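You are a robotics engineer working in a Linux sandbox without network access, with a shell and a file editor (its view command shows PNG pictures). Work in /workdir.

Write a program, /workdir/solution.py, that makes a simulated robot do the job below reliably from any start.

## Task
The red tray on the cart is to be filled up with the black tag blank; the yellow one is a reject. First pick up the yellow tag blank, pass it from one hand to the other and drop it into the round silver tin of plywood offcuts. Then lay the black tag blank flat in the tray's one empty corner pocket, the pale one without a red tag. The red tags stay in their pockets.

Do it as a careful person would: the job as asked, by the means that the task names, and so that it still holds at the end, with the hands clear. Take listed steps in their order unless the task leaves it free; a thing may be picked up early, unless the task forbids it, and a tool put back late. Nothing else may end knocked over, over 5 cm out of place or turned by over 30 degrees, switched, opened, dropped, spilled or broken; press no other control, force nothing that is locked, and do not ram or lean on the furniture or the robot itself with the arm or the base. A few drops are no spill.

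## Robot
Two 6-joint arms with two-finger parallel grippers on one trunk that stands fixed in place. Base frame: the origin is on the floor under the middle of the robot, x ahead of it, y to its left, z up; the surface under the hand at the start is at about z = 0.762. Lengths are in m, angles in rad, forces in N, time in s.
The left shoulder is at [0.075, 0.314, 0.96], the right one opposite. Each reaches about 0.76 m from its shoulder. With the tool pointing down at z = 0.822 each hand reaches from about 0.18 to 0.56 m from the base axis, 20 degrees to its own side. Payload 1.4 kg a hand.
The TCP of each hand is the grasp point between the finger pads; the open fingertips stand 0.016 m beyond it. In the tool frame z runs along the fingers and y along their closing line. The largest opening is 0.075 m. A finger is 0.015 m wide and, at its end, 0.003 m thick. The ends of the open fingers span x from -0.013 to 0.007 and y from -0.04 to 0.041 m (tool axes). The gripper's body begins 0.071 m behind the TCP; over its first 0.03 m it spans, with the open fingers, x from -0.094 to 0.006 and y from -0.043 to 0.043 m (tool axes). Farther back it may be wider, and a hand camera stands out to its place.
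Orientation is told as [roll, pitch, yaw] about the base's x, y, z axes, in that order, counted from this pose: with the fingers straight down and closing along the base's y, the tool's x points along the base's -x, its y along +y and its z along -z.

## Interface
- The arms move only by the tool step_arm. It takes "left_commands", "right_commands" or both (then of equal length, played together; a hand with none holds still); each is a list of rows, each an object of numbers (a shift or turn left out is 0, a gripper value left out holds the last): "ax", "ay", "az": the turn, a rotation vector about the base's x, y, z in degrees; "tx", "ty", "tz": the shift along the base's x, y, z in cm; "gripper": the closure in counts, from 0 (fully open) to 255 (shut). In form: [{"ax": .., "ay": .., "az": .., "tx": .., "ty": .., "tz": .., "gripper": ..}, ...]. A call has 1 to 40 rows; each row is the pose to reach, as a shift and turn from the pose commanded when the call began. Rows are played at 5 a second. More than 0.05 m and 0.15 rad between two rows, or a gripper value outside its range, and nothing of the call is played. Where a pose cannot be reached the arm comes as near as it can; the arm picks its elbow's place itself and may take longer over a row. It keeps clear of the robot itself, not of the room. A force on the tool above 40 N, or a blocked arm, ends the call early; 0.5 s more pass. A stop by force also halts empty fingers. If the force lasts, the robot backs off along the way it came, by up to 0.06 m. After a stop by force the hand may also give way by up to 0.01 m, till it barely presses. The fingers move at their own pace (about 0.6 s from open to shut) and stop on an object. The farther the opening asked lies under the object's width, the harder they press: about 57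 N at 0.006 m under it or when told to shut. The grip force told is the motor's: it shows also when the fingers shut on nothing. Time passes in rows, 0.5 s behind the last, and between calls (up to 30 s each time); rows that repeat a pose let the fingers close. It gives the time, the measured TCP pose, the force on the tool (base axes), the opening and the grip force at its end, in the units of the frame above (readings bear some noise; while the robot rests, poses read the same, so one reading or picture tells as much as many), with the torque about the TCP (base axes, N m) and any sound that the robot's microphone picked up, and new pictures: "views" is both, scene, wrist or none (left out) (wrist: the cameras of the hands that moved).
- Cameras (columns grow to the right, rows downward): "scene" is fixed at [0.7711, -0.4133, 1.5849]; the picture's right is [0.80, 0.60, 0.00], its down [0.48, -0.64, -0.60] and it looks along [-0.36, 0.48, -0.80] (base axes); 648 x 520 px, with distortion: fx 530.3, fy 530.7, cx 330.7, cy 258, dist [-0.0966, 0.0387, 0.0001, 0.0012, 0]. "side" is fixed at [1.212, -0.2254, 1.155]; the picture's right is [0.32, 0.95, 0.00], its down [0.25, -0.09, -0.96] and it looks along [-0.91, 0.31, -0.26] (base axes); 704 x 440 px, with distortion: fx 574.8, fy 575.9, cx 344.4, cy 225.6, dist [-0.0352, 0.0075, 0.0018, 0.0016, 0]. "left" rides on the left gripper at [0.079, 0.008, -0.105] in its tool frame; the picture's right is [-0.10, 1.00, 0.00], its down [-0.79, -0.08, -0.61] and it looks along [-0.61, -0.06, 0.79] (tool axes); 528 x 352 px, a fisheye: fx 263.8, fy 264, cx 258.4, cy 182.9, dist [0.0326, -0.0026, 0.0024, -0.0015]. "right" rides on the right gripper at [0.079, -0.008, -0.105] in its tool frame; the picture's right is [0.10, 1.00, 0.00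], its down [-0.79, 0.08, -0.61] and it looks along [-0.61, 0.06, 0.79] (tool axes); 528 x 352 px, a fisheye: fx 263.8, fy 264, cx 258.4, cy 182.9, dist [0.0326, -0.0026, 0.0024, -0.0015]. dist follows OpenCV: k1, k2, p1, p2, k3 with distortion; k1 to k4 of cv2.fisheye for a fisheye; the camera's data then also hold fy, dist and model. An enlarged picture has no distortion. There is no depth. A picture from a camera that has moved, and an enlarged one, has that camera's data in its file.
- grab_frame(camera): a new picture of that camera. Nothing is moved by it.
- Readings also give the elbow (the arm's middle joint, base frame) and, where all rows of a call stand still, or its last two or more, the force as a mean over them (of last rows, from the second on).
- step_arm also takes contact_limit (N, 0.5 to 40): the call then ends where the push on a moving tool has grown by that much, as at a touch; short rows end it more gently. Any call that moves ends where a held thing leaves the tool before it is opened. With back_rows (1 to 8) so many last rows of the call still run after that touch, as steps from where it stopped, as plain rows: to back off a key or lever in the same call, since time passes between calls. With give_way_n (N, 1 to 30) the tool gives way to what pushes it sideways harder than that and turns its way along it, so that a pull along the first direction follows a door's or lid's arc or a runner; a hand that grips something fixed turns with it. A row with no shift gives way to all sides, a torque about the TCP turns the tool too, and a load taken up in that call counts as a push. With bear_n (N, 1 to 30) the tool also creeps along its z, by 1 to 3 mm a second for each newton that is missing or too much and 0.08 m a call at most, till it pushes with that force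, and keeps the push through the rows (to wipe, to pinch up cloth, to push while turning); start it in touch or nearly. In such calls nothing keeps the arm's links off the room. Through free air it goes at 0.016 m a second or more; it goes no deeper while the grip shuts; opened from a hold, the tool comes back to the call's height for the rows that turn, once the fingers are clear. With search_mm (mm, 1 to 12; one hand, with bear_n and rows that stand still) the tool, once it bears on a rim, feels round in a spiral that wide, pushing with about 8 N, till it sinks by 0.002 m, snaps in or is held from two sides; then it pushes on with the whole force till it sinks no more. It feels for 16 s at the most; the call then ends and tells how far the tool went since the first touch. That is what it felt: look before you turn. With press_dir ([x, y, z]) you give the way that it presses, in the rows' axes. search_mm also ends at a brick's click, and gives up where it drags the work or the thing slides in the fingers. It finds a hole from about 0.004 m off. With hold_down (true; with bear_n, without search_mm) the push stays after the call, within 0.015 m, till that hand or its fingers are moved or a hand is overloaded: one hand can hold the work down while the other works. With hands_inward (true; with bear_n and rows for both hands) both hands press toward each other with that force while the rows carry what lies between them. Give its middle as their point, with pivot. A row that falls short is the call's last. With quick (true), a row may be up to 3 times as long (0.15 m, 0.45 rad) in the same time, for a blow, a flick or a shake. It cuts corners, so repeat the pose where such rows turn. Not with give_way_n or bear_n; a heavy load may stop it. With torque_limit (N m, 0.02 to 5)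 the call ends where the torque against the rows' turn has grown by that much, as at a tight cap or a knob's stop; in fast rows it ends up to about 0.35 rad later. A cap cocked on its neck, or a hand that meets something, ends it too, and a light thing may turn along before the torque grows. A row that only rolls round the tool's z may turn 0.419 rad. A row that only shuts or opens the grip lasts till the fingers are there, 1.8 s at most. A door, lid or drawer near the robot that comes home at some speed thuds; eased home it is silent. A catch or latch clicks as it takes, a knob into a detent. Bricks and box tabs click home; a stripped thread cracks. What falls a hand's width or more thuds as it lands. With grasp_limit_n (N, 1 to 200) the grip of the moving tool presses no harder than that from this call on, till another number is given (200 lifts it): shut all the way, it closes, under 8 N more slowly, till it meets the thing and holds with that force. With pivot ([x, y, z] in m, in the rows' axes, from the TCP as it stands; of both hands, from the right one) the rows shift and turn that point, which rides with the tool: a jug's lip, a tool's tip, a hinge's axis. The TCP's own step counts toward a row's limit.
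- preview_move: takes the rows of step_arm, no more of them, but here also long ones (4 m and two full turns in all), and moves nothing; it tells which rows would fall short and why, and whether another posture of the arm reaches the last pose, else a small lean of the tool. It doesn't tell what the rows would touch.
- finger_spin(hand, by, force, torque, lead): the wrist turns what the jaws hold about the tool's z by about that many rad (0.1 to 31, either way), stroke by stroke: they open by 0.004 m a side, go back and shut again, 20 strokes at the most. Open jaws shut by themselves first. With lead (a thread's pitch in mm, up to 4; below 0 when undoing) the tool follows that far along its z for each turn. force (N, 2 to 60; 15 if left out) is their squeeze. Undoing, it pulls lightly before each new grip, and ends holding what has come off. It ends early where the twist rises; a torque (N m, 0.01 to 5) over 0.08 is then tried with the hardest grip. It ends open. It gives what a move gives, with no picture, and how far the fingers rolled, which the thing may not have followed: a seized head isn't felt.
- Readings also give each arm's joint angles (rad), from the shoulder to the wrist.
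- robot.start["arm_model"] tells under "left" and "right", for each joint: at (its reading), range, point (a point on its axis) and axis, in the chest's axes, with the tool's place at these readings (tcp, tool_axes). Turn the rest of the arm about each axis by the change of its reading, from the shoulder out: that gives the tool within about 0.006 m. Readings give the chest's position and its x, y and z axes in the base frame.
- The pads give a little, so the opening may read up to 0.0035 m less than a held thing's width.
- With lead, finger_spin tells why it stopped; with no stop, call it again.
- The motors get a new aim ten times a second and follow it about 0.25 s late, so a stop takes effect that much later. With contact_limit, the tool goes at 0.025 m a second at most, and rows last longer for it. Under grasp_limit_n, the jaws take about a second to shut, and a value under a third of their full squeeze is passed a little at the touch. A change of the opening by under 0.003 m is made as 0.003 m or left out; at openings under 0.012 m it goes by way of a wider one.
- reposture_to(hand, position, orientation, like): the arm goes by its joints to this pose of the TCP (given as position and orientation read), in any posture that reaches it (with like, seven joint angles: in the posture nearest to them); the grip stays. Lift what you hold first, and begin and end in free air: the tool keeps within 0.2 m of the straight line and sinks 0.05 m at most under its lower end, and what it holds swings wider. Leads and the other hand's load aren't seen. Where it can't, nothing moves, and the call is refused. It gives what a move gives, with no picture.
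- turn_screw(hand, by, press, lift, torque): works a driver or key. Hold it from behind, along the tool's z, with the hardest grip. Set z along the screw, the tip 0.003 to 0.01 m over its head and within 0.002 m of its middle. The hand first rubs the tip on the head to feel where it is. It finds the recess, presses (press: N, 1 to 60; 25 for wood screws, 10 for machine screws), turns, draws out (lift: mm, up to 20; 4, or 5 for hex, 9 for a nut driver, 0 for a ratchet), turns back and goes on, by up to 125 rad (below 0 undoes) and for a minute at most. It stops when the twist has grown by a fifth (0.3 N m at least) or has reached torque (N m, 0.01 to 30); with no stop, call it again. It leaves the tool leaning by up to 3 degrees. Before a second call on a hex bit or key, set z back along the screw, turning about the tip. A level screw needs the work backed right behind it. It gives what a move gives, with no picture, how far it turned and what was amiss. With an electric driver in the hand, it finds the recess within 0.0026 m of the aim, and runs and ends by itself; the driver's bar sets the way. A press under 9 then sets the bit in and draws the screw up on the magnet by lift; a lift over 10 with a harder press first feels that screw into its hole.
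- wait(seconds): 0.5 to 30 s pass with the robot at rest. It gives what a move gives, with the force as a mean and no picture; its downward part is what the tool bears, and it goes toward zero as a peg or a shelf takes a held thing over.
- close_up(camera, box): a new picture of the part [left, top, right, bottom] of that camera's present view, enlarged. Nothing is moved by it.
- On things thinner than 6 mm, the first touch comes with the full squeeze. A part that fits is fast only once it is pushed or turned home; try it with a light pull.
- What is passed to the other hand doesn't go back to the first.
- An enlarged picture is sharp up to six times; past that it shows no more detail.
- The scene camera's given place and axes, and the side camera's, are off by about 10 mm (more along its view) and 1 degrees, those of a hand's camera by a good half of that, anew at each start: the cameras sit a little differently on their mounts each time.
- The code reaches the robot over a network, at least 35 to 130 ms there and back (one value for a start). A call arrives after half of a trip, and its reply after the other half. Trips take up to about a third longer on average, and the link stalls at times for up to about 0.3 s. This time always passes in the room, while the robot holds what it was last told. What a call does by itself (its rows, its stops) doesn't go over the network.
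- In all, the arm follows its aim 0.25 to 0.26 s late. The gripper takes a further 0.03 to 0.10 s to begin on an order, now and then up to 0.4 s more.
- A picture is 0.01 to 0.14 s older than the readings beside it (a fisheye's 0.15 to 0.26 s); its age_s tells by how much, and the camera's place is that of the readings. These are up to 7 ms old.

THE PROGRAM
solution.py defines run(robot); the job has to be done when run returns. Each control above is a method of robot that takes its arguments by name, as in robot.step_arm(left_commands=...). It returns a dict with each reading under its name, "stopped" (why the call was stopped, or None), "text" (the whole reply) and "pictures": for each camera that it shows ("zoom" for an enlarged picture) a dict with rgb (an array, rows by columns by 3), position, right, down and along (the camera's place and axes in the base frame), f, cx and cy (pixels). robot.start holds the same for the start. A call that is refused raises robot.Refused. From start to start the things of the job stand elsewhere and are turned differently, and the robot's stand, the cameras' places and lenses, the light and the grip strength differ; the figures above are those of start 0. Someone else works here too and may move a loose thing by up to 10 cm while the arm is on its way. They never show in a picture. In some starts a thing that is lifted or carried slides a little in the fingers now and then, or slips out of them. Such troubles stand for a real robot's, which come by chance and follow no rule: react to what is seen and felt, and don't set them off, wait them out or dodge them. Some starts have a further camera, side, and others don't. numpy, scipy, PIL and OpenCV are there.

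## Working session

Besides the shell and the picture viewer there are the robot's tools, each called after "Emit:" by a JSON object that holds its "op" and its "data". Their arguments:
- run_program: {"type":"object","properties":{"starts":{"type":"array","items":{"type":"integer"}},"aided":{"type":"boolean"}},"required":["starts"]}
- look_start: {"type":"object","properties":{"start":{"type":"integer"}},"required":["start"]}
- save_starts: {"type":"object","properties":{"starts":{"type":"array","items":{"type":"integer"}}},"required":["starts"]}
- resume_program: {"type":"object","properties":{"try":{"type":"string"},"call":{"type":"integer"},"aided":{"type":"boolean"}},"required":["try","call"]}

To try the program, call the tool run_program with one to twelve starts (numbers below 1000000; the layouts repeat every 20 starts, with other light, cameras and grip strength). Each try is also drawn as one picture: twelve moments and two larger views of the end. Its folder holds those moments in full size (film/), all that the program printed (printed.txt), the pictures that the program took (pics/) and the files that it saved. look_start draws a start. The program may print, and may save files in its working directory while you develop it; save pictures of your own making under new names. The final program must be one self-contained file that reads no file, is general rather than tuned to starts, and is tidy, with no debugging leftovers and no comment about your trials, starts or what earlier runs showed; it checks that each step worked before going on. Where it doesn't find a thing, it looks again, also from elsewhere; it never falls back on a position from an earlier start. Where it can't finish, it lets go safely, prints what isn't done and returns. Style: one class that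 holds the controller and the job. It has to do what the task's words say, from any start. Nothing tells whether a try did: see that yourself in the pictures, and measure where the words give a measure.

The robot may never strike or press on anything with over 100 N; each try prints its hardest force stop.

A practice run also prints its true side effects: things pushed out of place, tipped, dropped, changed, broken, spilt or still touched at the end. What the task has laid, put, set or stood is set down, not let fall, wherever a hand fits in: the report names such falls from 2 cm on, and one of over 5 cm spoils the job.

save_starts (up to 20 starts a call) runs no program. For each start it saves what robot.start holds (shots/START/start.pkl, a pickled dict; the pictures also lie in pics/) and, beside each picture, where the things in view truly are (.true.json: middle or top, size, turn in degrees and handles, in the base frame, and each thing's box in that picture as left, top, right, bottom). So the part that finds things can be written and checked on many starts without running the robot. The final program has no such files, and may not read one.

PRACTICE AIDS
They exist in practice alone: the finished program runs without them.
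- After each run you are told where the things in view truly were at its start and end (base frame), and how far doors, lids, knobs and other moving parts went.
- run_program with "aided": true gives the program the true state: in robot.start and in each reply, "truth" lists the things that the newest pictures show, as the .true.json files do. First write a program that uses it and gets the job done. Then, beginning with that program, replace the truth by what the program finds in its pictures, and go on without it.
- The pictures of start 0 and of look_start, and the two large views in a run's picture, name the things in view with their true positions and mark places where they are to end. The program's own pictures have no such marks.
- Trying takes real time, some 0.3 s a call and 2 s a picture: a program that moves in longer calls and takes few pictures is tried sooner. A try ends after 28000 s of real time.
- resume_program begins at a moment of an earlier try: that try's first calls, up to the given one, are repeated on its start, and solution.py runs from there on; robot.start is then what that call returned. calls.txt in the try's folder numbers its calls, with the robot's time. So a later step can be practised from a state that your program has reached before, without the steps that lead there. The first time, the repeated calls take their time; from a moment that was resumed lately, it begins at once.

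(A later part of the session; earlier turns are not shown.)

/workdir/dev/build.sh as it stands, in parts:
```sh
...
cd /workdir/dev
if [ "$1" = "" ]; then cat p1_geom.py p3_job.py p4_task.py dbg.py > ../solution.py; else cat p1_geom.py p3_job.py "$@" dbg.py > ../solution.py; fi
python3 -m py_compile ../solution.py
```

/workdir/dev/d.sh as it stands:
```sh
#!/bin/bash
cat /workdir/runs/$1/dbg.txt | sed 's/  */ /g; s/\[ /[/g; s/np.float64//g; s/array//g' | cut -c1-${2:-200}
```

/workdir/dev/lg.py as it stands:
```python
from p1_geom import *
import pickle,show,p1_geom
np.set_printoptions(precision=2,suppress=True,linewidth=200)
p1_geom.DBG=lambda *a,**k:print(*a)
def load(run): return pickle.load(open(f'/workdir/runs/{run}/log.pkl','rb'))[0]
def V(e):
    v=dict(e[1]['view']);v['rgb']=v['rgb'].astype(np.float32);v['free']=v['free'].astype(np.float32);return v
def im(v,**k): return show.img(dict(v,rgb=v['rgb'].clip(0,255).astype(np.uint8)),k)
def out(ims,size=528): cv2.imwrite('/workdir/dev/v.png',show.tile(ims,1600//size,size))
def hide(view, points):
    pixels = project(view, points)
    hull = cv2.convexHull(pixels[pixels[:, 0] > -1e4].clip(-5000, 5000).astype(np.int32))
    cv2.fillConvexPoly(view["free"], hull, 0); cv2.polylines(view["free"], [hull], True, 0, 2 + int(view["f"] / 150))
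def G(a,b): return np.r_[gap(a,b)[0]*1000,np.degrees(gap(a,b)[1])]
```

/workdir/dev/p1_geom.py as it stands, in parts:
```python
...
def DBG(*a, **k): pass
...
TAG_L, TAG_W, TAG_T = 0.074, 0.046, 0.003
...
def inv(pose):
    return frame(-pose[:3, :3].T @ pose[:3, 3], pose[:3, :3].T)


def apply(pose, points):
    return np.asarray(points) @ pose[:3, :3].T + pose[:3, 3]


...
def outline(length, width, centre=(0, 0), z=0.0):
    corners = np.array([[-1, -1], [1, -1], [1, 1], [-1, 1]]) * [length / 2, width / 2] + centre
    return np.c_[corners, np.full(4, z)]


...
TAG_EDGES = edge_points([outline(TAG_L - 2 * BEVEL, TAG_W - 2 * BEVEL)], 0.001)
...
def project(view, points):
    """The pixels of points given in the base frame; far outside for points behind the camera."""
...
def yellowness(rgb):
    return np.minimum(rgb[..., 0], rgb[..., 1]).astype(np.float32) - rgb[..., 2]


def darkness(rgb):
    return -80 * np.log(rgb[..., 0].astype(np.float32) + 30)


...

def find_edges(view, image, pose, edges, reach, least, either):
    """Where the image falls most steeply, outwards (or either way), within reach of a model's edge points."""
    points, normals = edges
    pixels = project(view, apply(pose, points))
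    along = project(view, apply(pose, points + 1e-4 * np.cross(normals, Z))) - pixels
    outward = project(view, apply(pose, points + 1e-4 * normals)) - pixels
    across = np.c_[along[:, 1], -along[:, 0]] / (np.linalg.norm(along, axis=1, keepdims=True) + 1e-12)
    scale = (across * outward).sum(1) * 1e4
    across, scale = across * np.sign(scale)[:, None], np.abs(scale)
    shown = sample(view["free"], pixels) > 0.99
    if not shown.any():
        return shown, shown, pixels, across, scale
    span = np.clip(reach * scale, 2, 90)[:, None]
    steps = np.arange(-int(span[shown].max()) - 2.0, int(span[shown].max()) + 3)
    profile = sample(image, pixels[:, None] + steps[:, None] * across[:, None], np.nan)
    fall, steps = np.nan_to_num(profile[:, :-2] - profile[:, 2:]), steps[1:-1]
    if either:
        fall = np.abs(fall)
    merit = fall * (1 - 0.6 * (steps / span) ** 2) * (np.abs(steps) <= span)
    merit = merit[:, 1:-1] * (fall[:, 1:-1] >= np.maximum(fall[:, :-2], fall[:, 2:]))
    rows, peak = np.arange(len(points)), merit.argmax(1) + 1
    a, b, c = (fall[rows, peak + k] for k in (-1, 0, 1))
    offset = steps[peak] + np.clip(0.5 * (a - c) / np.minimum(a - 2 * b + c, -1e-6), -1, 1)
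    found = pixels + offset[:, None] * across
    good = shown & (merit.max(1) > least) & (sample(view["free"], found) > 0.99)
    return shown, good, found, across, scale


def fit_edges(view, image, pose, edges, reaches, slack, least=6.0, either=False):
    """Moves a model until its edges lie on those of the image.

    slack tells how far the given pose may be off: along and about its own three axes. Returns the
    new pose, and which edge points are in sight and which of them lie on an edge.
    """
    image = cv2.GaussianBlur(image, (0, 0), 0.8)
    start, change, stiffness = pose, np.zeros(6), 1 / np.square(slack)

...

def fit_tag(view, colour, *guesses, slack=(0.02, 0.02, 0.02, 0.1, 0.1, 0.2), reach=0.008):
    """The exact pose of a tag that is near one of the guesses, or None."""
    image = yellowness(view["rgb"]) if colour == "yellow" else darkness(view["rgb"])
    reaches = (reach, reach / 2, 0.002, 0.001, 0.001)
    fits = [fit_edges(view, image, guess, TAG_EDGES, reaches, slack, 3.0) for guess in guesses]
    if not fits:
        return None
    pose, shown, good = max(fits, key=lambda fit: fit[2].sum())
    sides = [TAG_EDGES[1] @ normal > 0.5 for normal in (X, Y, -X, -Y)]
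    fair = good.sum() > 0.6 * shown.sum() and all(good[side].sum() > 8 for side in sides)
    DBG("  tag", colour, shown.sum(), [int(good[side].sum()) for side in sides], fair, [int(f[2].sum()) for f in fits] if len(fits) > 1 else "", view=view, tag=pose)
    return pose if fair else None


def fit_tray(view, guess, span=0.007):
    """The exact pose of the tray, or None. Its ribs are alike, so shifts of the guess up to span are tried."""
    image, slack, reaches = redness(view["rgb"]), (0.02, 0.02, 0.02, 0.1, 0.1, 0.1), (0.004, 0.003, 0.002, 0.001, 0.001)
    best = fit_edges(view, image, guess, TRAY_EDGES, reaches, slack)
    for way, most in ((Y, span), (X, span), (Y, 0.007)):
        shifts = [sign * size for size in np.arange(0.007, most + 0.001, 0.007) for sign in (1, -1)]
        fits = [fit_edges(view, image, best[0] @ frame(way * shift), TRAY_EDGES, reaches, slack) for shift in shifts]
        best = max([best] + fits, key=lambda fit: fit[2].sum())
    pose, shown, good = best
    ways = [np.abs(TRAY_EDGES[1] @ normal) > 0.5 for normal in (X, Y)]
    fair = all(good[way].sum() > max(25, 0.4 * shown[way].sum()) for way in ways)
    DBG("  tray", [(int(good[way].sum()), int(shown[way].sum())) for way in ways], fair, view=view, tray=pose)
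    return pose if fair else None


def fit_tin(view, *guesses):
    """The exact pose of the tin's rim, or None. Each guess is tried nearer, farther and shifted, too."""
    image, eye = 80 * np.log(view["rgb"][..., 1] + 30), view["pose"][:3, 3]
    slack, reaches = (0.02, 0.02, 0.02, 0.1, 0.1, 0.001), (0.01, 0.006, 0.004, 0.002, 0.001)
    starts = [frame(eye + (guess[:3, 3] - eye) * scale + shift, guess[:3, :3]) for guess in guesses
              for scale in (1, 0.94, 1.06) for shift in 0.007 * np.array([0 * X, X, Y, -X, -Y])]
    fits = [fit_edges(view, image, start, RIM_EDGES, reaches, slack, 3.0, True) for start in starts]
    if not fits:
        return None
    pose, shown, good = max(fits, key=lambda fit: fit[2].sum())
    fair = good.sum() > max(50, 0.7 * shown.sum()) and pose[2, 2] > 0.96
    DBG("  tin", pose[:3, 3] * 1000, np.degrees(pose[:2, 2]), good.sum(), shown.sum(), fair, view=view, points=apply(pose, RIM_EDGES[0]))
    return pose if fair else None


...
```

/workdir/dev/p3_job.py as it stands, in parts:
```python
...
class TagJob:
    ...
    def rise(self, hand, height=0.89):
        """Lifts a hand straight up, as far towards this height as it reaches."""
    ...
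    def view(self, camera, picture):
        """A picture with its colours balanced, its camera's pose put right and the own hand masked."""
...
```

Emit:
{"op": "run_program", "data": {"starts": [1,6]}}

```text
start 1: the program ran to its end; ended at 224 s after 246 calls; force stops 0; side effects: none; picture: runs/012_start1/film.png
truly, at the start (base frame, m): yellow tag blank middle [0.404, 0.485, 0.764], turned -100.0 degrees; offcut tin middle [0.42, -0.254, 0.797], turned -10.0 degrees; black tag blank middle [0.365, 0.1, 0.771], turned -90.0 degrees; red tray corner pocket top [0.341, -0.024, 0.766], turned -90.0 degrees; red tag blank middle [0.342, 0.224, 0.768], turned -90.0 degrees; red tag blank middle [0.342, 0.141, 0.768], turned -90.0 degrees; red tag blank middle [0.397, 0.224, 0.768], turned -90.0 degrees; red tag blank middle [0.397, 0.141, 0.768], turned -90.0 degrees; red tag blank middle [0.342, 0.059, 0.768], turned -90.0 degrees; red tag blank middle [0.396, -0.024, 0.768], turned -90.0 degrees; red tag blank middle [0.397, 0.059, 0.768], turned -90.0 degrees; red tray middle [0.435, 0.1, 0.765], turned -90.0 degrees; red tag blank middle [0.474, 0.224, 0.768], turned -90.0 degrees; red tag blank middle [0.474, 0.141, 0.768], turned -90.0 degrees; red tag blank middle [0.473, -0.024, 0.768], turned -90.0 degrees; plywood offcut middle [0.396, -0.23, 0.769], turned -136.0 degrees
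truly, at the end (base frame, m): yellow tag blank middle [0.409, -0.256, 0.773], turned -174.0 degrees; offcut tin middle [0.42, -0.254, 0.797], turned -10.0 degrees; black tag blank middle [0.344, -0.026, 0.768], turned -90.0 degrees; red tray corner pocket top [0.343, -0.025, 0.766], turned -90.0 degrees; red tag blank middle [0.341, 0.222, 0.768], turned -90.0 degrees; plywood offcut middle [0.389, -0.269, 0.769], turned -64.0 degrees; plywood offcut middle [0.425, -0.288, 0.769], turned 8.0 degrees; red tag blank middle [0.396, 0.223, 0.768], turned -90.0 degrees; plywood offcut middle [0.396, -0.23, 0.769], turned -136.0 degrees; plywood offcut middle [0.46, -0.257, 0.769], turned 95.0 degrees; red tag blank middle [0.342, 0.14, 0.768], turned -89.0 degrees; plywood offcut middle [0.446, -0.218, 0.769], turned 142.0 degrees; red tag blank middle [0.473, 0.223, 0.768], turned -90.0 degrees; red tag blank middle [0.397, 0.14, 0.768], turned -90.0 degrees; red tag blank middle [0.528, 0.223, 0.768], turned -90.0 degrees; red tag blank middle [0.474, 0.141, 0.768], turned -90.0 degrees
[217|130] seating [-1.06 -1.15 -0.11] 0.039 [ 0.4  -1.27 -0.61  1.06]
Done: the yellow tag blank is in the tin, and the black one lies in the tray's corner pocket.

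start 6: the program ran to its end; ended at 199 s after 213 calls; force stops 0; side effects: none; picture: runs/012_start6/film.png
truly, at the start (base frame, m): yellow tag blank middle [0.369, 0.303, 0.764], turned 33.0 degrees; offcut tin middle [0.488, -0.297, 0.797], turned 160.0 degrees; black tag blank middle [0.388, 0.05, 0.771], turned -90.0 degrees; red tray corner pocket top [0.364, -0.074, 0.766], turned -90.0 degrees; red tag blank middle [0.365, 0.091, 0.768], turned -90.0 degrees; red tag blank middle [0.365, 0.009, 0.768], turned -90.0 degrees; red tag blank middle [0.365, 0.174, 0.768], turned -90.0 degrees; red tag blank middle [0.419, -0.074, 0.768], turned -90.0 degrees; red tag blank middle [0.42, 0.091, 0.768], turned -90.0 degrees; red tag blank middle [0.42, 0.009, 0.768], turned -90.0 degrees; red tag blank middle [0.42, 0.174, 0.768], turned -90.0 degrees; red tray middle [0.458, 0.05, 0.765], turned -90.0 degrees; plywood offcut middle [0.456, -0.286, 0.769], turned -110.0 degrees; red tag blank middle [0.496, -0.074, 0.768], turned -90.0 degrees; plywood offcut middle [0.489, -0.263, 0.769], turned 178.0 degrees; red tag blank middle [0.497, 0.091, 0.768], turned -90.0 degrees
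truly, at the end (base frame, m): yellow tag blank middle [0.478, -0.292, 0.774], turned 3.0 degrees; offcut tin middle [0.488, -0.297, 0.797], turned 160.0 degrees; black tag blank middle [0.365, -0.073, 0.768], turned -91.0 degrees; red tray corner pocket top [0.364, -0.073, 0.766], turned -90.0 degrees; plywood offcut middle [0.467, -0.324, 0.769], turned -38.0 degrees; red tag blank middle [0.365, 0.174, 0.768], turned -90.0 degrees; plywood offcut middle [0.485, -0.263, 0.769], turned 175.0 degrees; plywood offcut middle [0.508, -0.327, 0.769], turned 27.0 degrees; red tag blank middle [0.42, 0.174, 0.768], turned -90.0 degrees; plywood offcut middle [0.525, -0.288, 0.769], turned 94.0 degrees; red tag blank middle [0.364, 0.092, 0.768], turned -90.0 degrees; red tag blank middle [0.497, 0.174, 0.768], turned -90.0 degrees; red tag blank middle [0.419, 0.092, 0.768], turned -90.0 degrees; red tag blank middle [0.419, -0.073, 0.768], turned -90.0 degrees; red tag blank middle [0.552, 0.174, 0.768], turned -90.0 degrees; red tag blank middle [0.496, 0.091, 0.768], turned -90.0 degrees
[192|104] seating [-0.61 -0.73 -0.18] 0.396 [ 0.83 -1.82 -1.18  1.47]
Done: the yellow tag blank is in the tin, and the black one lies in the tray's corner pocket.
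```

```bash
cd /workdir/dev; cp ../solution.py ../sol_v1_dev.py; ./d.sh 012_start1 | tail -n +42 | grep -v "tag black.*True" | cut -c1-150; ./d.sh 012_start6 | grep -v "tag .*True"| grep -v "tray.*True" | cut -c1-150
```

```text
[99|41] yellow area 1.177
[99|42] sighting black [345. 99. 772.]
[99|43] grasp ('left', 1, (0.0))
[104|44] seek 3
[104|46] tray [(245, 297), (441, 497)] True
[104|47] grasp ('left', 1, (0.0))
[113|51] down [0.27 -0.39 -3.96] [-0.15 -0.05 0.13] 0.0 [-2.5, 3.0, 0.7]
[114|53] down [-0.82 1.55 -0.96] [0.11 0.31 0.18] 0.0 [-0.8, 0.7, 1.5]
[115|55] down [-0.97 1.52 -0.81] [0.08 0.25 0.16] 2.459 [0.6, -0.9, 3.4]
[116|57] down [-0.78 1.64 -0.41] [0.23 0.39 0.18] 4.77 [2.7, -3.8, 5.6]
[119|59] gripped 0.045 [1.1, -0.8, 4.6]
[122|62] tray [(148, 155), (212, 241)] True
[122|63] servo [123.5 -22.81 15.16] [0.39 0.76 -0.15] margin -122.054 low 4.0 [5.5, -3.7, -1.7]
[124|65] tray [(120, 123), (204, 222)] True
[124|66] servo [81.28 -15.87 16.27] [-0.53 0.08 0.05] margin -79.798 low 4.0 [-2.7, 3.4, 0.3]
[126|68] tray [(136, 142), (165, 188)] True
[126|69] servo [37.41 -6.95 16.57] [-0.36 -0.46 -0.15] margin -35.965 low 4.0 [-3.7, 5.7, 0.7]
[128|71] tray [(80, 80), (124, 128)] True
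[128|72] servo [1.5 0.38 7.96] [0.09 -0.55 -0.09] margin -0.035 low 4.0 [-1.7, 3.2, 1.0]
[134|74] tray [(77, 77), (115, 122)] True
[134|75] servo [0.92 1.19 3.49] [0.14 -0.12 0.07] margin 0.268 low 4.0 [-2.0, 2.3, 0.9]
[136|77] tray [(78, 78), (114, 122)] True
[136|78] servo [4.11 -0.35 7.57] [0.3 0.36 -0.14] margin -2.66 low 6.438 [-2.1, 2.5, -0.1]
[143|80] tray [(82, 82), (129, 132)] True
[143|81] servo [-2.28 -0.26 9.72] [-0.1 -0.15 -0.07] margin -0.808 low 9.755 [0.9, -0.1, 2.9]
[150|82] tag black 169 [13, 49, 10, 27] False 
[150|83] tray [(80, 80), (126, 143)] True
[150|84] tag black 181 [23, 52, 4, 26] False 
[150|86] servo [0.35 3.82 7.04] [-0.59 8.63 0.37] margin -2.527 low 8.019 [-0.6, -0.4, 2.1]
[156|88] tray [(55, 55), (112, 121)] True
[156|89] servo [-0.38 -0.85 11.99] [-1.61 3.83 0.67] margin 0.263 low 11.494 [-2.8, 4.5, 1.8]
[163|91] tray [(38, 52), (108, 132)] True
[163|92] servo [1.08 -2.34 17.06] [-1.17 2.3 0.4 ] margin -1.08 low 14.53 [-3.9, 6.0, 6.8]
[170|93] tag black 164 [14, 33, 41, 8] False 
[170|94] tray [(35, 51), (111, 137)] True
[170|95] tag black 164 [13, 31, 41, 10] False 
[170|97] servo [3.7 -0.83 10.07] [1.27 -15.92 -1.62] margin -1.334 low 4.0 [-1.8, 1.2, 11.2]
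[177|99] tray [(58, 58), (125, 126)] True
[177|100] servo [4.35 0.33 4.1 ] [-0.62 3.33 0.74] margin -3.09 low 4.923 [-2.0, 6.2, 19.7]
[181|102] tray [(86, 86), (115, 124)] True
[181|103] servo [4.65 0.15 4.23] [1.07 -4.01 -0.26] margin -3.152 low 4.0 [3.8, 0.5, 13.0]
[184|105] tray [(75, 75), (129, 129)] True
[184|106] servo [-1.4 3.95 2.3 ] [1.77 0.69 -0.63] margin -2.835 low 4.0 [2.7, 2.3, 8.7]
[191|108] tray [(77, 77), (125, 129)] True
[191|109] servo [-4.79 2.53 4.48] [-1.24 4.13 0.72] margin -3.493 low 5.81 [0.6, 0.8, 7.6]
[194|111] tray [(78, 78), (118, 121)] True
[194|112] servo [-2.95 -1.07 10.19] [-1.18 -0.29 0.61] margin -1.686 low 9.617 [6.6, -9.7, -0.6]
[205|114] tray [(76, 76), (131, 141)] True
[205|115] seating [0.16 -0.62 0.6 ] -0.218 [1.15 -1.7 0.05 2.89]
[211|118] down [-1.32 -1.7 -3.73] [-0.08 -1.64 0.48] 0.0 [-3.0, 4.0, 0.8]
[212|120] down [-0.76 -2.48 -1.04] [-0.37 -2.04 0.47] 0.0 [-5.1, 6.4, 1.5]
[213|122] down [-1.1 -2.12 -1.08] [0.13 -1.94 0.46] 2.543 [-3.5, 5.1, 2.2]
[214|124] down [-0.94 -2.23 -0.67] [0.1 -1.74 0.51] 5.12 [-3.2, 5.6, 2.7]
[214|126] tray [(79, 79), (126, 132)] True
[214|127] seating [-0.63 -1.01 0.49] 0.117 [1.59 0.14 -0.6 0.84]
[217|129] tray [(83, 83), (142, 142)] True
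[217|130] seating [-1.06 -1.15 -0.11] 0.039 [0.4 -1.27 -0.61 1.06]
Done: the yellow tag blank is in the tin, and the black one lies in the tray's corner pocket.
[3|0] tray sighting [448. 61. 769.] 90.0 [0. 1. 0. 0.]
[3|1] tin sighting [482. -288. 832.]
[9|2] calib left [1.79 5.65 -4.54] 0.395 0.106
[18|3] calib right [4.18 6.17 -6.7 ] -0.297 0.059
[22|4] sighting yellow [356. 318. 765.]
[22|5] grasp ('left', -1, (0.0))
[25|6] seek 3
[25|8] grasp ('left', -1, (0.0))
[35|12] down [-0.38 -0.71 -4.36] [0.27 0.32 -0.03] 0.0 [0.3, -0.7, 1.5]
[36|14] down [1.5 -0.37 -0.38] [0.2 0.17 0.08] 0.0 [0.2, -0.7, 1.8]
[37|16] down [1.63 -0.4 -0.36] [0.2 0.18 0.06] 1.885 [-1.7, 0.7, 3.3]
[38|18] down [1.48 -0.61 -0.27] [0.52 0.14 0.07] 3.75 [-3.1, -0.4, 4.1]
[38|20] down [1.21 -0.44 -0.18] [0.53 0.02 0.01] 5.516 [-6.5, -0.7, 6.5]
[41|22] gripped 0.045 [-2.5, 1.0, 5.6]
[44|24] meeting [0.4 -0.05 0.88] -126.48 1
[59|27] pinch view 1.0 [398.2 -64.46 871.43] [-48.05 -26.1 -123.93]
[60|29] pinch view 1.0 [399.12 -63.5 872. ] [-47.58 -26.45 -123.97]
[61|31] pinch view 0.5 [402.51 -59.24 869.05] [-47.67 -24.99 -123.97]
[66|32] in
[66|33] before [392.3 -75.6 888.2]
[68|34] pinched 0.002 [391.6 -75.7 887.3]
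[80|35] tin [482.93 -301.78 819.15] [4.17 1.97] 106 120 True
[82|36] tin [485.9 -300.18 820.56] [3.51 2.23] 81 106 True
[84|37] tin [487.88 -298.57 820.55] [4.03 0.52] 72 91 True
[85|38] tin [489.33 -298.66 817.73] [2.34 0.42] 79 84 True
[85|39] release [-0.74 -1.52 -3.65] [-0.4, 0.4, 2.0]
[87|40] tin [489.16 -298.42 818.23] [2.45 0.58] 86 88 True
[87|41] released [-0.7, 0.3, 1.8] False
[92|42] tin [481.8 -298.35 819.16] [5.22 0.82] 110 120 True
[96|43] yellow area 1.515
[96|44] sighting black [378. 59. 772.]
[96|45] grasp ('left', 1, (0.0))
[102|46] seek 3
[102|49] grasp ('left', 1, (0.08726646259971647))
[112|53] down [0.7 -0.03 -2.96] [-0.22 -0.28 0.08] 0.0 [-3.3, 3.5, -0.6]
[112|55] down [1. 0.12 -1.06] [-0.34 -0.43 0.15] 0.0 [-3.2, 3.6, 1.7]
[114|57] down [0.85 0.05 -1.04] [-0.32 -0.42 0.07] 2.564 [-4.8, 4.2, 2.8]
[114|59] down [0.92 -0.03 -1.3 ] [-0.44 -0.42 0.13] 5.099 [-4.9, 4.0, 2.7]
[117|61] gripped 0.045 [-2.5, 1.3, 2.4]
[121|65] servo [122.53 -24.69 15.49] [0.12 0.35 -0.02] margin -121.034 low 4.0 [-0.7, 1.0, -1.1]
[123|68] servo [78.57 -18.19 14.63] [-0.33 -0.12 0.17] margin -77.139 low 4.0 [-1.9, 1.5, -0.7]
[127|71] servo [35.83 -7.71 9.25] [0.52 -0.44 -0.04] margin -34.344 low 4.0 [-0.7, 0.9, -0.6]
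[129|74] servo [-0.92 -1.4 10.32] [-0.68 -0.63 0.27] margin -0.077 low 4.5 [-9.5, 12.2, 0.1]
[135|77] servo [1.43 1.25 7.56] [-10.15 1.23 -0.06] margin 0.054 low 11.779 [-5.6, 6.5, 0.9]
[142|80] servo [-3.58 0.71 5.19] [8. 0.37 -0.35] margin -2.227 low 4.0 [1.1, -2.6, 2.3]
[149|83] servo [1.64 0.89 2.99] [0.47 0.64 0.08] margin -0.174 low 4.0 [2.8, -3.6, -0.2]
[155|86] servo [1.36 0. 4.81] [1.4 -1.27 -0.4 ] margin -0.002 low 4.0 [-8.8, 11.3, 0.3]
[162|89] servo [2.64 0.63 4.46] [-0.83 3.03 0.67] margin -1.365 low 4.0 [1.7, -1.7, 0.1]
[168|92] servo [-3.29 -0.51 7.9 ] [-0.39 0.87 0.05] margin -1.805 low 6.738 [-5.0, 7.1, 1.6]
[174|95] servo [-0.18 1.44 2.82] [-0.09 -1.75 -0.04] margin 0.029 low 4.0 [-5.9, 9.4, 2.4]
[181|98] servo [1.6 1.12 3.42] [-0.55 -0.16 0.11] margin -0.148 low 4.136 [-5.5, 6.3, 0.0]
[187|101] servo [-0.06 -0.08 4.91] [1.79 -1.96 -0.76] margin 0.918 low 4.0 [-6.1, 6.4, 0.7]
[192|104] seating [-0.61 -0.73 -0.18] 0.396 [0.83 -1.82 -1.18 1.47]
Done: the yellow tag blank is in the tin, and the black one lies in the tray's corner pocket.
```

View /workdir/runs/012_start1/film.png

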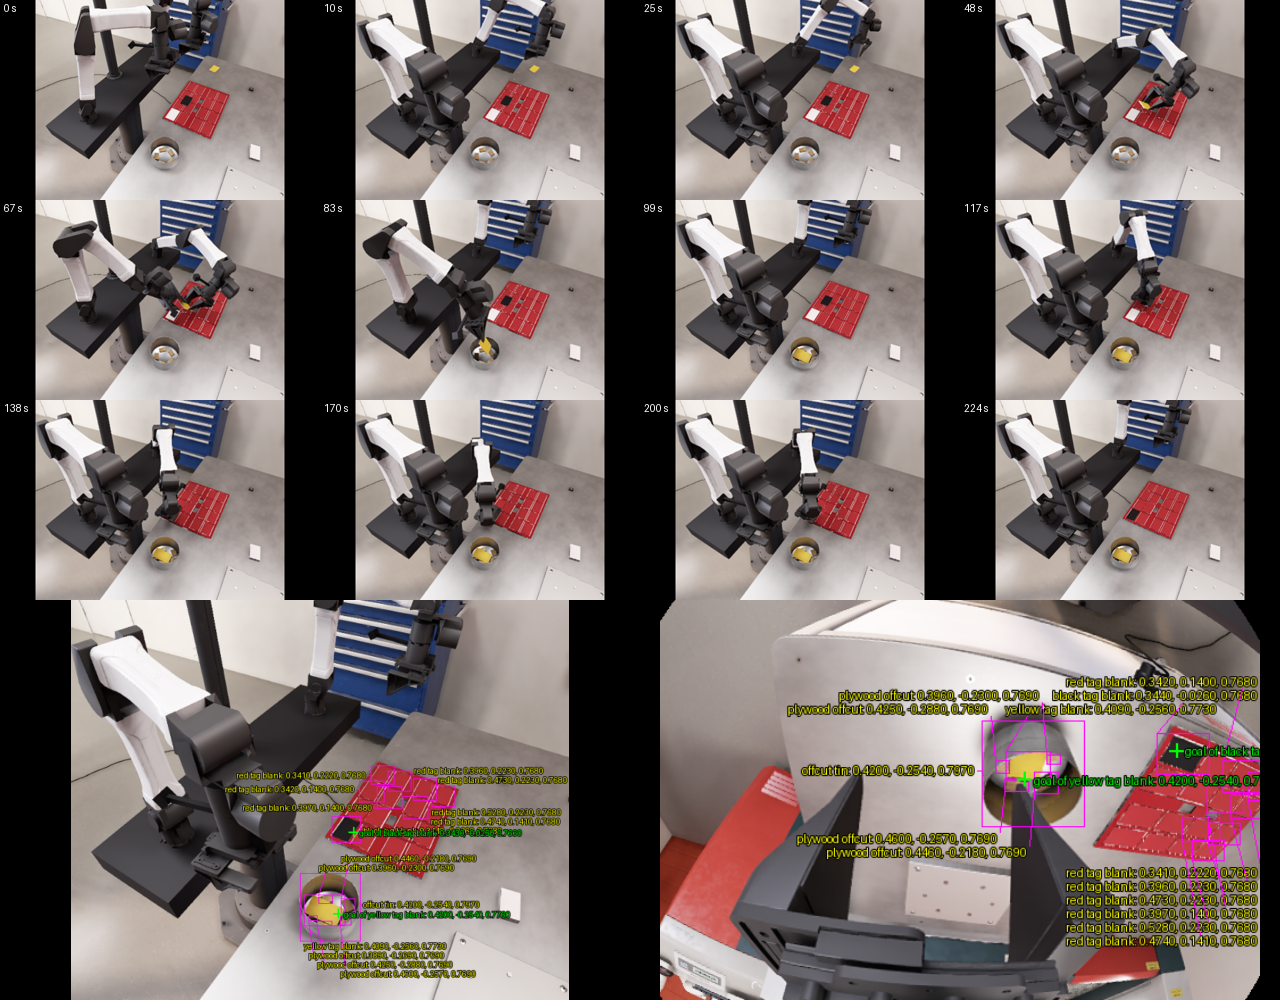

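```bash
cd /workdir/dev; python3 show.py s=400 012_start1:73,76,79,82,87,95,113,128 012_start6:75,78,90,102
```

```text
(no output)
```

View /workdir/dev/v.png

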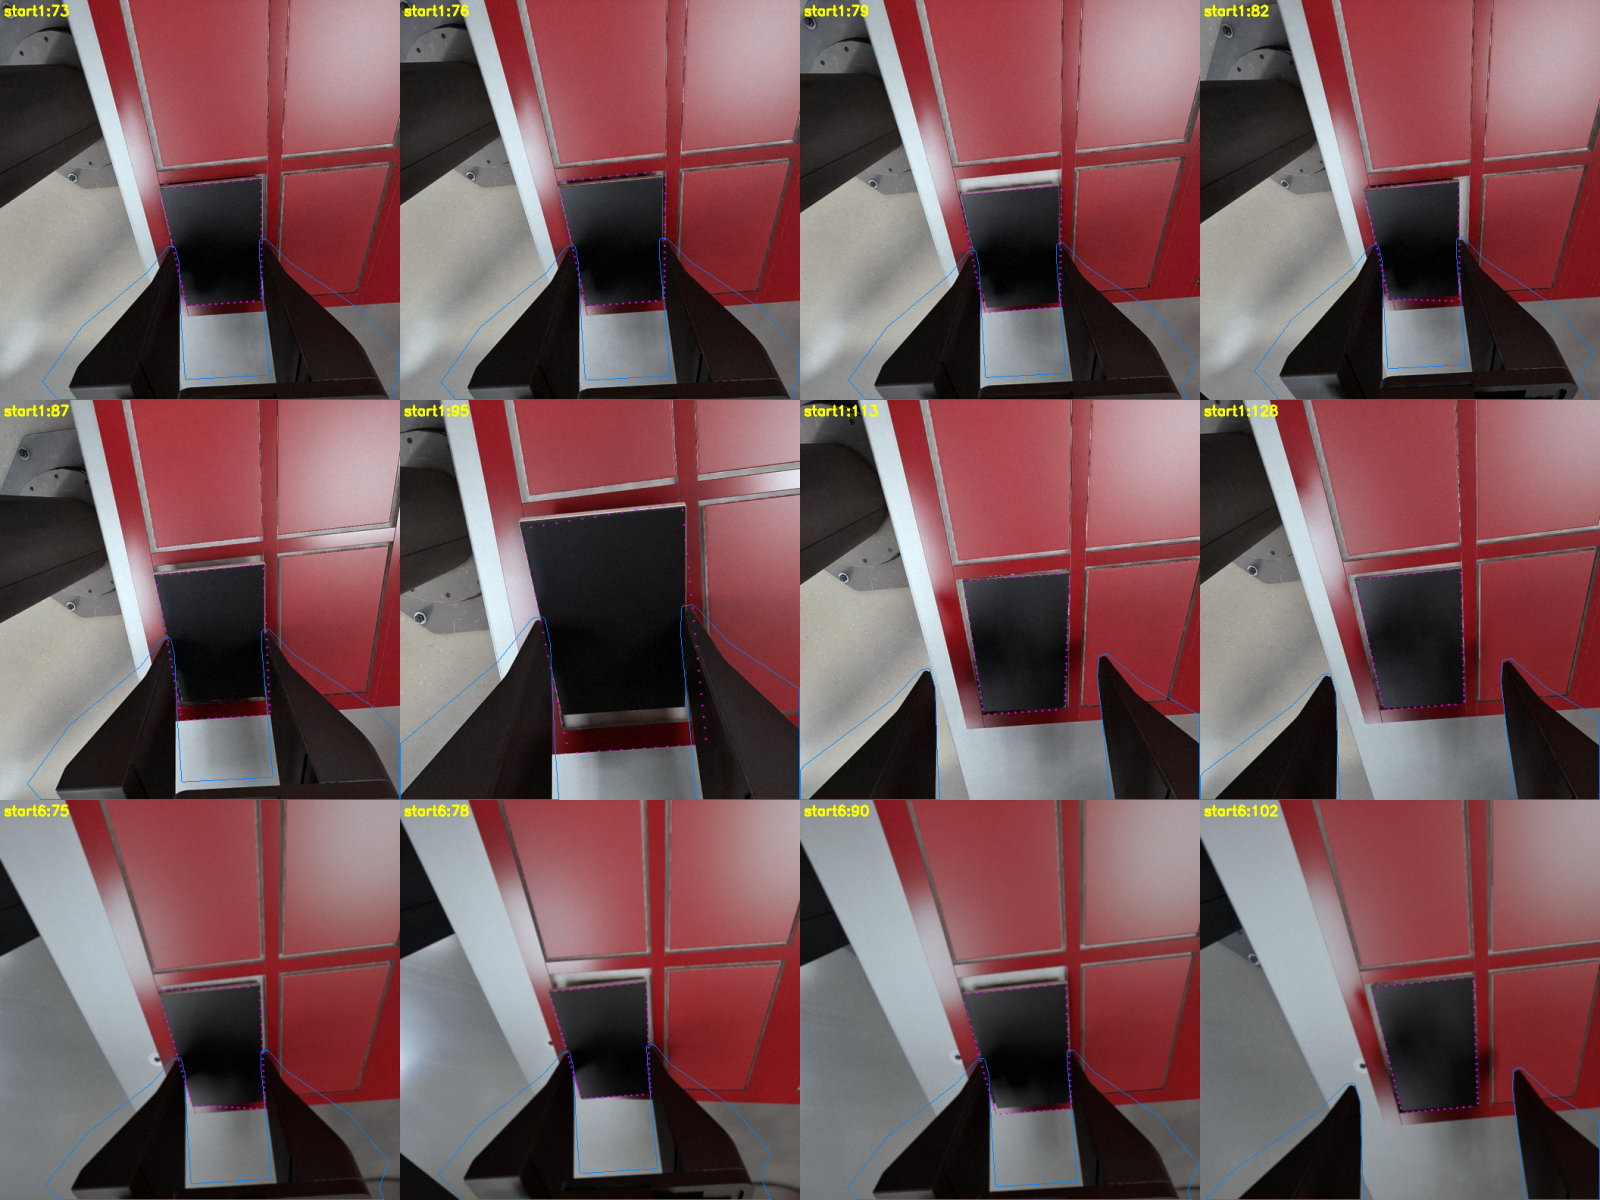

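```bash
cd /workdir/dev; python3 - <<'E'
s=open('p1_geom.py').read()
s=s.replace('''def find_edges(view, image, pose, edges, reach, least, either):
    """Where the image falls most steeply, outwards (or either way), within reach of a model's edge points."""''','''def find_edges(view, image, pose, edges, reach, least, kind):
    """The image's edges within reach of a model's edge points.

    kind tells which is meant: the steepest "fall" outwards, the "first" clear fall, or "either" a fall or a rise.
    """''')
s=s.replace('''    if either:
        fall = np.abs(fall)
    merit = fall * (1 - 0.6 * (steps / span) ** 2) * (np.abs(steps) <= span)
    merit = merit[:, 1:-1] * (fall[:, 1:-1] >= np.maximum(fall[:, :-2], fall[:, 2:]))
''','''    if kind == "either":
        fall = np.abs(fall)
    if kind == "first":
        merit = np.minimum(fall, 12) * (1 - 0.2 * steps / span)
    else:
        merit = fall * (1 - 0.6 * (steps / span) ** 2)
    merit = (merit * (np.abs(steps) <= span))[:, 1:-1] * (fall[:, 1:-1] >= np.maximum(fall[:, :-2], fall[:, 2:]))
''')
s=s.replace("least=6.0, either=False):",'least=6.0, kind="fall"):').replace("reach, least, either)\n        if good","reach, least, kind)\n        if good").replace("slack, 3.0, True)",'slack, 3.0, "either")')
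a=s.index('def fit_tag'); b=s.index('def fit_tray')
s=s[:a]+'''def fit_tag(view, colour, *guesses, fixed=False):
    """The exact pose of a tag that is near one of the guesses, or None. A fixed guess is only checked."""
    image, kind = (yellowness(view["rgb"]), "fall") if colour == "yellow" else (darkness(view["rgb"]), "first")
    slack, reaches = np.array((0.02, 0.02, 0.02, 0.1, 0.1, 0.2)), (0.008, 0.004, 0.002, 0.001, 0.001)
    if fixed:
        slack, reaches = slack * 1e-5, reaches[-1:]
    fits = [fit_edges(view, image, guess, TAG_EDGES, reaches, slack, 3.0, kind) for guess in guesses]
    if not fits:
        return None
    pose, shown, good = max(fits, key=lambda fit: fit[2].sum())
    sides = [TAG_EDGES[1] @ normal > 0.5 for normal in (X, Y, -X, -Y)]
    fair = good.sum() > 0.65 * shown.sum() and all(good[side].sum() > (15 if fixed else 8) for side in sides)
    DBG("  tag", colour, "fixed" * fixed, shown.sum(), [int(good[side].sum()) for side in sides], fair, [int(f[2].sum()) for f in fits] if len(fits) > 1 else "", view=view, tag=pose)
    return pose if fair else None


'''+s[b:]
open('p1_geom.py','w').write(s)
E
cat > t2.py <<'E'
from lg import *
p1_geom.DBG=lambda *a,**k:print(*a,end=' ')
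for run in ('012_start1','012_start6'):
    L=load(run);held=None;ims=[]
    for i,e in enumerate(L):
        if e[0][0]=='gripped': held=None;ref=i+1
        if e[0][0]=='  tag' and e[0][1]=='black' and i>=ref>50:
            v=V(e)
            if abs(e[2]['left_grip_width']-.045)<.003:
                if held is None: held=inv(v['tool'])@e[1]['tag']
                g=v['tool']@held
                fit_tag(v,'black',g,fixed=True)
            else: g=e[1]['tag']
            f=fit_tag(v,'black',g)
            if f is not None and abs(e[2]['left_grip_width']-.045)<.003: print(i,G(held,inv(v['tool'])@f))
            elif f is not None and L[i+1][0][0]=='  tray':
                t=L[i+1][1]['tray'];print(i,'h',apply(inv(t)@f,outline(TAG_L,TAG_W))[:,2]*1000,(inv(t)@f)[:3,3]*1000)
            else: print(i)
E
python3 t2.py | sed 's/  */ /g;s/tag black//g'
```

```text
  fixed 182 [45, 52, 45, 40] True  182 [45, 52, 45, 40] True 60 [ 0. -0. -0. -0. -0. -0.]
  fixed 176 [45, 49, 45, 36] True  175 [45, 49, 45, 35] True 61 [-0.3 -0.1 0.64 0. -0.22 -0.01]
  fixed 175 [45, 50, 45, 35] True  182 [45, 50, 45, 42] True 64 [-0.24 -0.13 0.5 -0.13 -0.1 0.06]
  fixed 175 [45, 50, 45, 35] True  181 [45, 49, 45, 42] True 67 [-0.25 -0.1 0.53 -0.08 -0.07 0.14]
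  fixed 176 [45, 50, 42, 36] True  176 [45, 50, 42, 36] True 70 [-0.19 0.01 0.34 -0.03 -0.03 0.07]
  fixed 170 [45, 49, 45, 31] True  178 [45, 49, 45, 39] True 73 [-0.4 -0.09 0.76 -0.14 -0.26 0.01]
  fixed 176 [45, 50, 45, 27] True  181 [45, 50, 45, 36] True 76 [-0.63 -0.23 1.17 -0.11 -0.58 0.02]
  fixed 172 [45, 31, 42, 30] True  174 [45, 48, 40, 32] True 79 [-0.62 -0.01 1.28 -0.53 -0.73 -0.22]
  fixed 169 [45, 47, 45, 32] True  170 [45, 48, 45, 32] True 82 [-0.17 0.03 0.31 -0.3 0.01 -0.04]
  fixed 182 [45, 52, 44, 40] True  182 [45, 52, 45, 40] True 84 [ 0.02 0.05 -0.07 -0.05 -0.04 0.07]
  fixed 182 [45, 52, 44, 40] True  182 [45, 52, 45, 40] True 85 [ 0.02 0.05 -0.07 -0.05 -0.04 0.07]
  fixed 176 [45, 37, 35, 34] True  183 [42, 26, 37, 17] True 87 [ 0.02 0.84 0.12 -4.89 0.51 -2.75]
  fixed 179 [45, 49, 45, 38] True  179 [45, 49, 45, 39] True 90 [-0.1 -0.11 0.24 -0.49 -0.03 -0.03]
  fixed 176 [45, 50, 42, 36] True  176 [45, 50, 45, 36] True 93 [-0.1 -0.12 0.27 -0.48 -0.92 -0.01]
  fixed 180 [45, 51, 0, 39] False  179 [45, 50, 45, 39] True 95 [ 0.04 -0.06 -0.06 -0.42 -0.89 0.04]
  fixed 180 [45, 51, 0, 39] False  179 [45, 50, 45, 39] True 96 [ 0.04 -0.06 -0.06 -0.42 -0.89 0.04]
  fixed 175 [37, 46, 10, 34] False  173 [45, 35, 40, 35] True 98 [-0.61 -0.24 -0.08 -1.2 -4.57 0.08]
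  fixed 179 [39, 49, 22, 39] True  175 [45, 50, 45, 34] True 101 [-0.2 -0.07 0.5 -0.7 -1.47 -0.11]
  fixed 174 [38, 48, 20, 36] True  175 [45, 49, 45, 36] True 104 [-0.08 0.03 0.24 -0.14 -1.26 0.14]
  fixed 175 [32, 49, 38, 36] True  176 [45, 50, 45, 36] True 107 [-0.06 -0. 0.31 -0.15 -1.25 0.16]
  fixed 174 [40, 28, 37, 36] True  190 [45, 19, 17, 14] False 110
  236 [42, 42, 41, 65] True 113 h [ 0.99 -1.97 -0.18 2.77] [-123.94 92.82 0.4 ]
  236 [44, 53, 41, 73] True 116
  159 [45, 42, 24, 46] True 117
  153 [44, 40, 23, 45] True 119
  154 [45, 41, 22, 45] True 121
  154 [45, 41, 21, 45] True 123
  152 [45, 37, 22, 44] True 125 h [ 1.75 0.34 -0.62 0.78] [-124.59 92.49 0.56]
  236 [43, 63, 41, 70] True 128 h [ 0.47 -1.18 -0.63 1.02] [-125.04 92.36 -0.08]
  fixed 179 [45, 54, 44, 35] True  179 [45, 54, 44, 35] True 62 [ 0. -0. -0. -0.01 0. 0. ]
  fixed 174 [45, 49, 45, 34] True  174 [45, 49, 45, 34] True 63 [-0.31 -0.19 0.67 0.01 -0.04 0.02]
  fixed 174 [45, 50, 45, 34] True  176 [45, 51, 45, 34] True 66 [-0.25 -0.15 0.58 -0.33 0.09 -0.05]
  fixed 174 [45, 50, 45, 34] True  175 [45, 51, 45, 34] True 69 [-0.29 -0.13 0.72 -0.09 0.07 -0. ]
  fixed 176 [45, 26, 45, 34] True  175 [45, 33, 45, 34] True 72 [ 0.47 -0.26 -1.21 -0.7 0.68 -0.14]
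  fixed 175 [45, 51, 45, 34] True  175 [45, 51, 45, 34] True 75 [-0.25 -0.1 0.54 -0.19 -0.11 0.03]
  fixed 174 [45, 50, 45, 34] True  176 [45, 52, 45, 34] True 78 [-0.36 -0.07 0.91 -0.2 0.05 0.1 ]
  fixed 174 [45, 50, 19, 34] True  174 [45, 50, 40, 34] True 81 [-0.42 -0.13 0.31 -0.34 -0.92 0.07]
  fixed 176 [45, 34, 43, 33] True  178 [45, 49, 44, 33] True 84 [-0.1 -0.39 0.25 0.83 0.19 0.51]
  fixed 174 [45, 37, 35, 34] True  173 [45, 48, 35, 34] True 87 [-0.38 -0.34 0.81 0.8 -0.37 0.5 ]
  fixed 176 [45, 12, 45, 34] False  179 [45, 39, 45, 36] True 90 [ 0.78 -0.48 -1.53 0.69 1.02 0.5 ]
  fixed 176 [45, 51, 2, 34] False  177 [45, 52, 40, 34] True 93 [-0.41 0.05 -0.25 -1.02 -1.91 -0.2 ]
  fixed 176 [45, 51, 10, 34] False  176 [45, 52, 45, 33] True 96 [-0.41 0.12 -0.74 -1.84 -2.52 -0.43]
  fixed 176 [45, 52, 45, 33] True  176 [45, 51, 45, 34] True 99 [-0.4 -0.2 0.87 0.13 -0.45 0.27]
  236 [42, 46, 44, 59] True 102 h [ 0.73 -2. -1.22 1.5 ] [-124.65 92.78 -0.25]
```

```bash
cd /workdir/dev; cat > t2.py <<'E'
from lg import *
ims=[]
for run,i in (('012_start1',113),('012_start1',128),('012_start6',102),('012_start1',116)):
    L=load(run);v=V(L[i]);f=fit_tag(v,'black',L[i][1]['tag'])
    p=project(v,apply(f,outline(.086,.058)));lo=p.min(0).astype(int).clip(0);hi=p.max(0).astype(int)
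    k=780/(hi-lo).max()
    a=cv2.resize(v['rgb'][lo[1]:hi[1],lo[0]:hi[0],::-1],None,fx=k,fy=k,interpolation=cv2.INTER_CUBIC);a=(255*(a.clip(0,255)/255)**.7).astype(np.uint8)
    for u in project(v,apply(f,TAG_EDGES[0][::6])): cv2.circle(a,tuple(int(x*16) for x in (u-lo+.5)*k-.5),16,(255,0,255),-1,cv2.LINE_AA,4)
    ims.append(a)
cv2.imwrite('v.png',np.hstack([np.pad(a,((0,790-a.shape[0]),(0,0),(0,0))) for a in ims[:3]]))
E
python3 t2.py
```

```text
  tag black  236 [42, 42, 41, 65] True 
  tag black  236 [43, 63, 41, 70] True 
  tag black  236 [42, 46, 44, 59] True 
  tag black  236 [44, 53, 41, 73] True 
```

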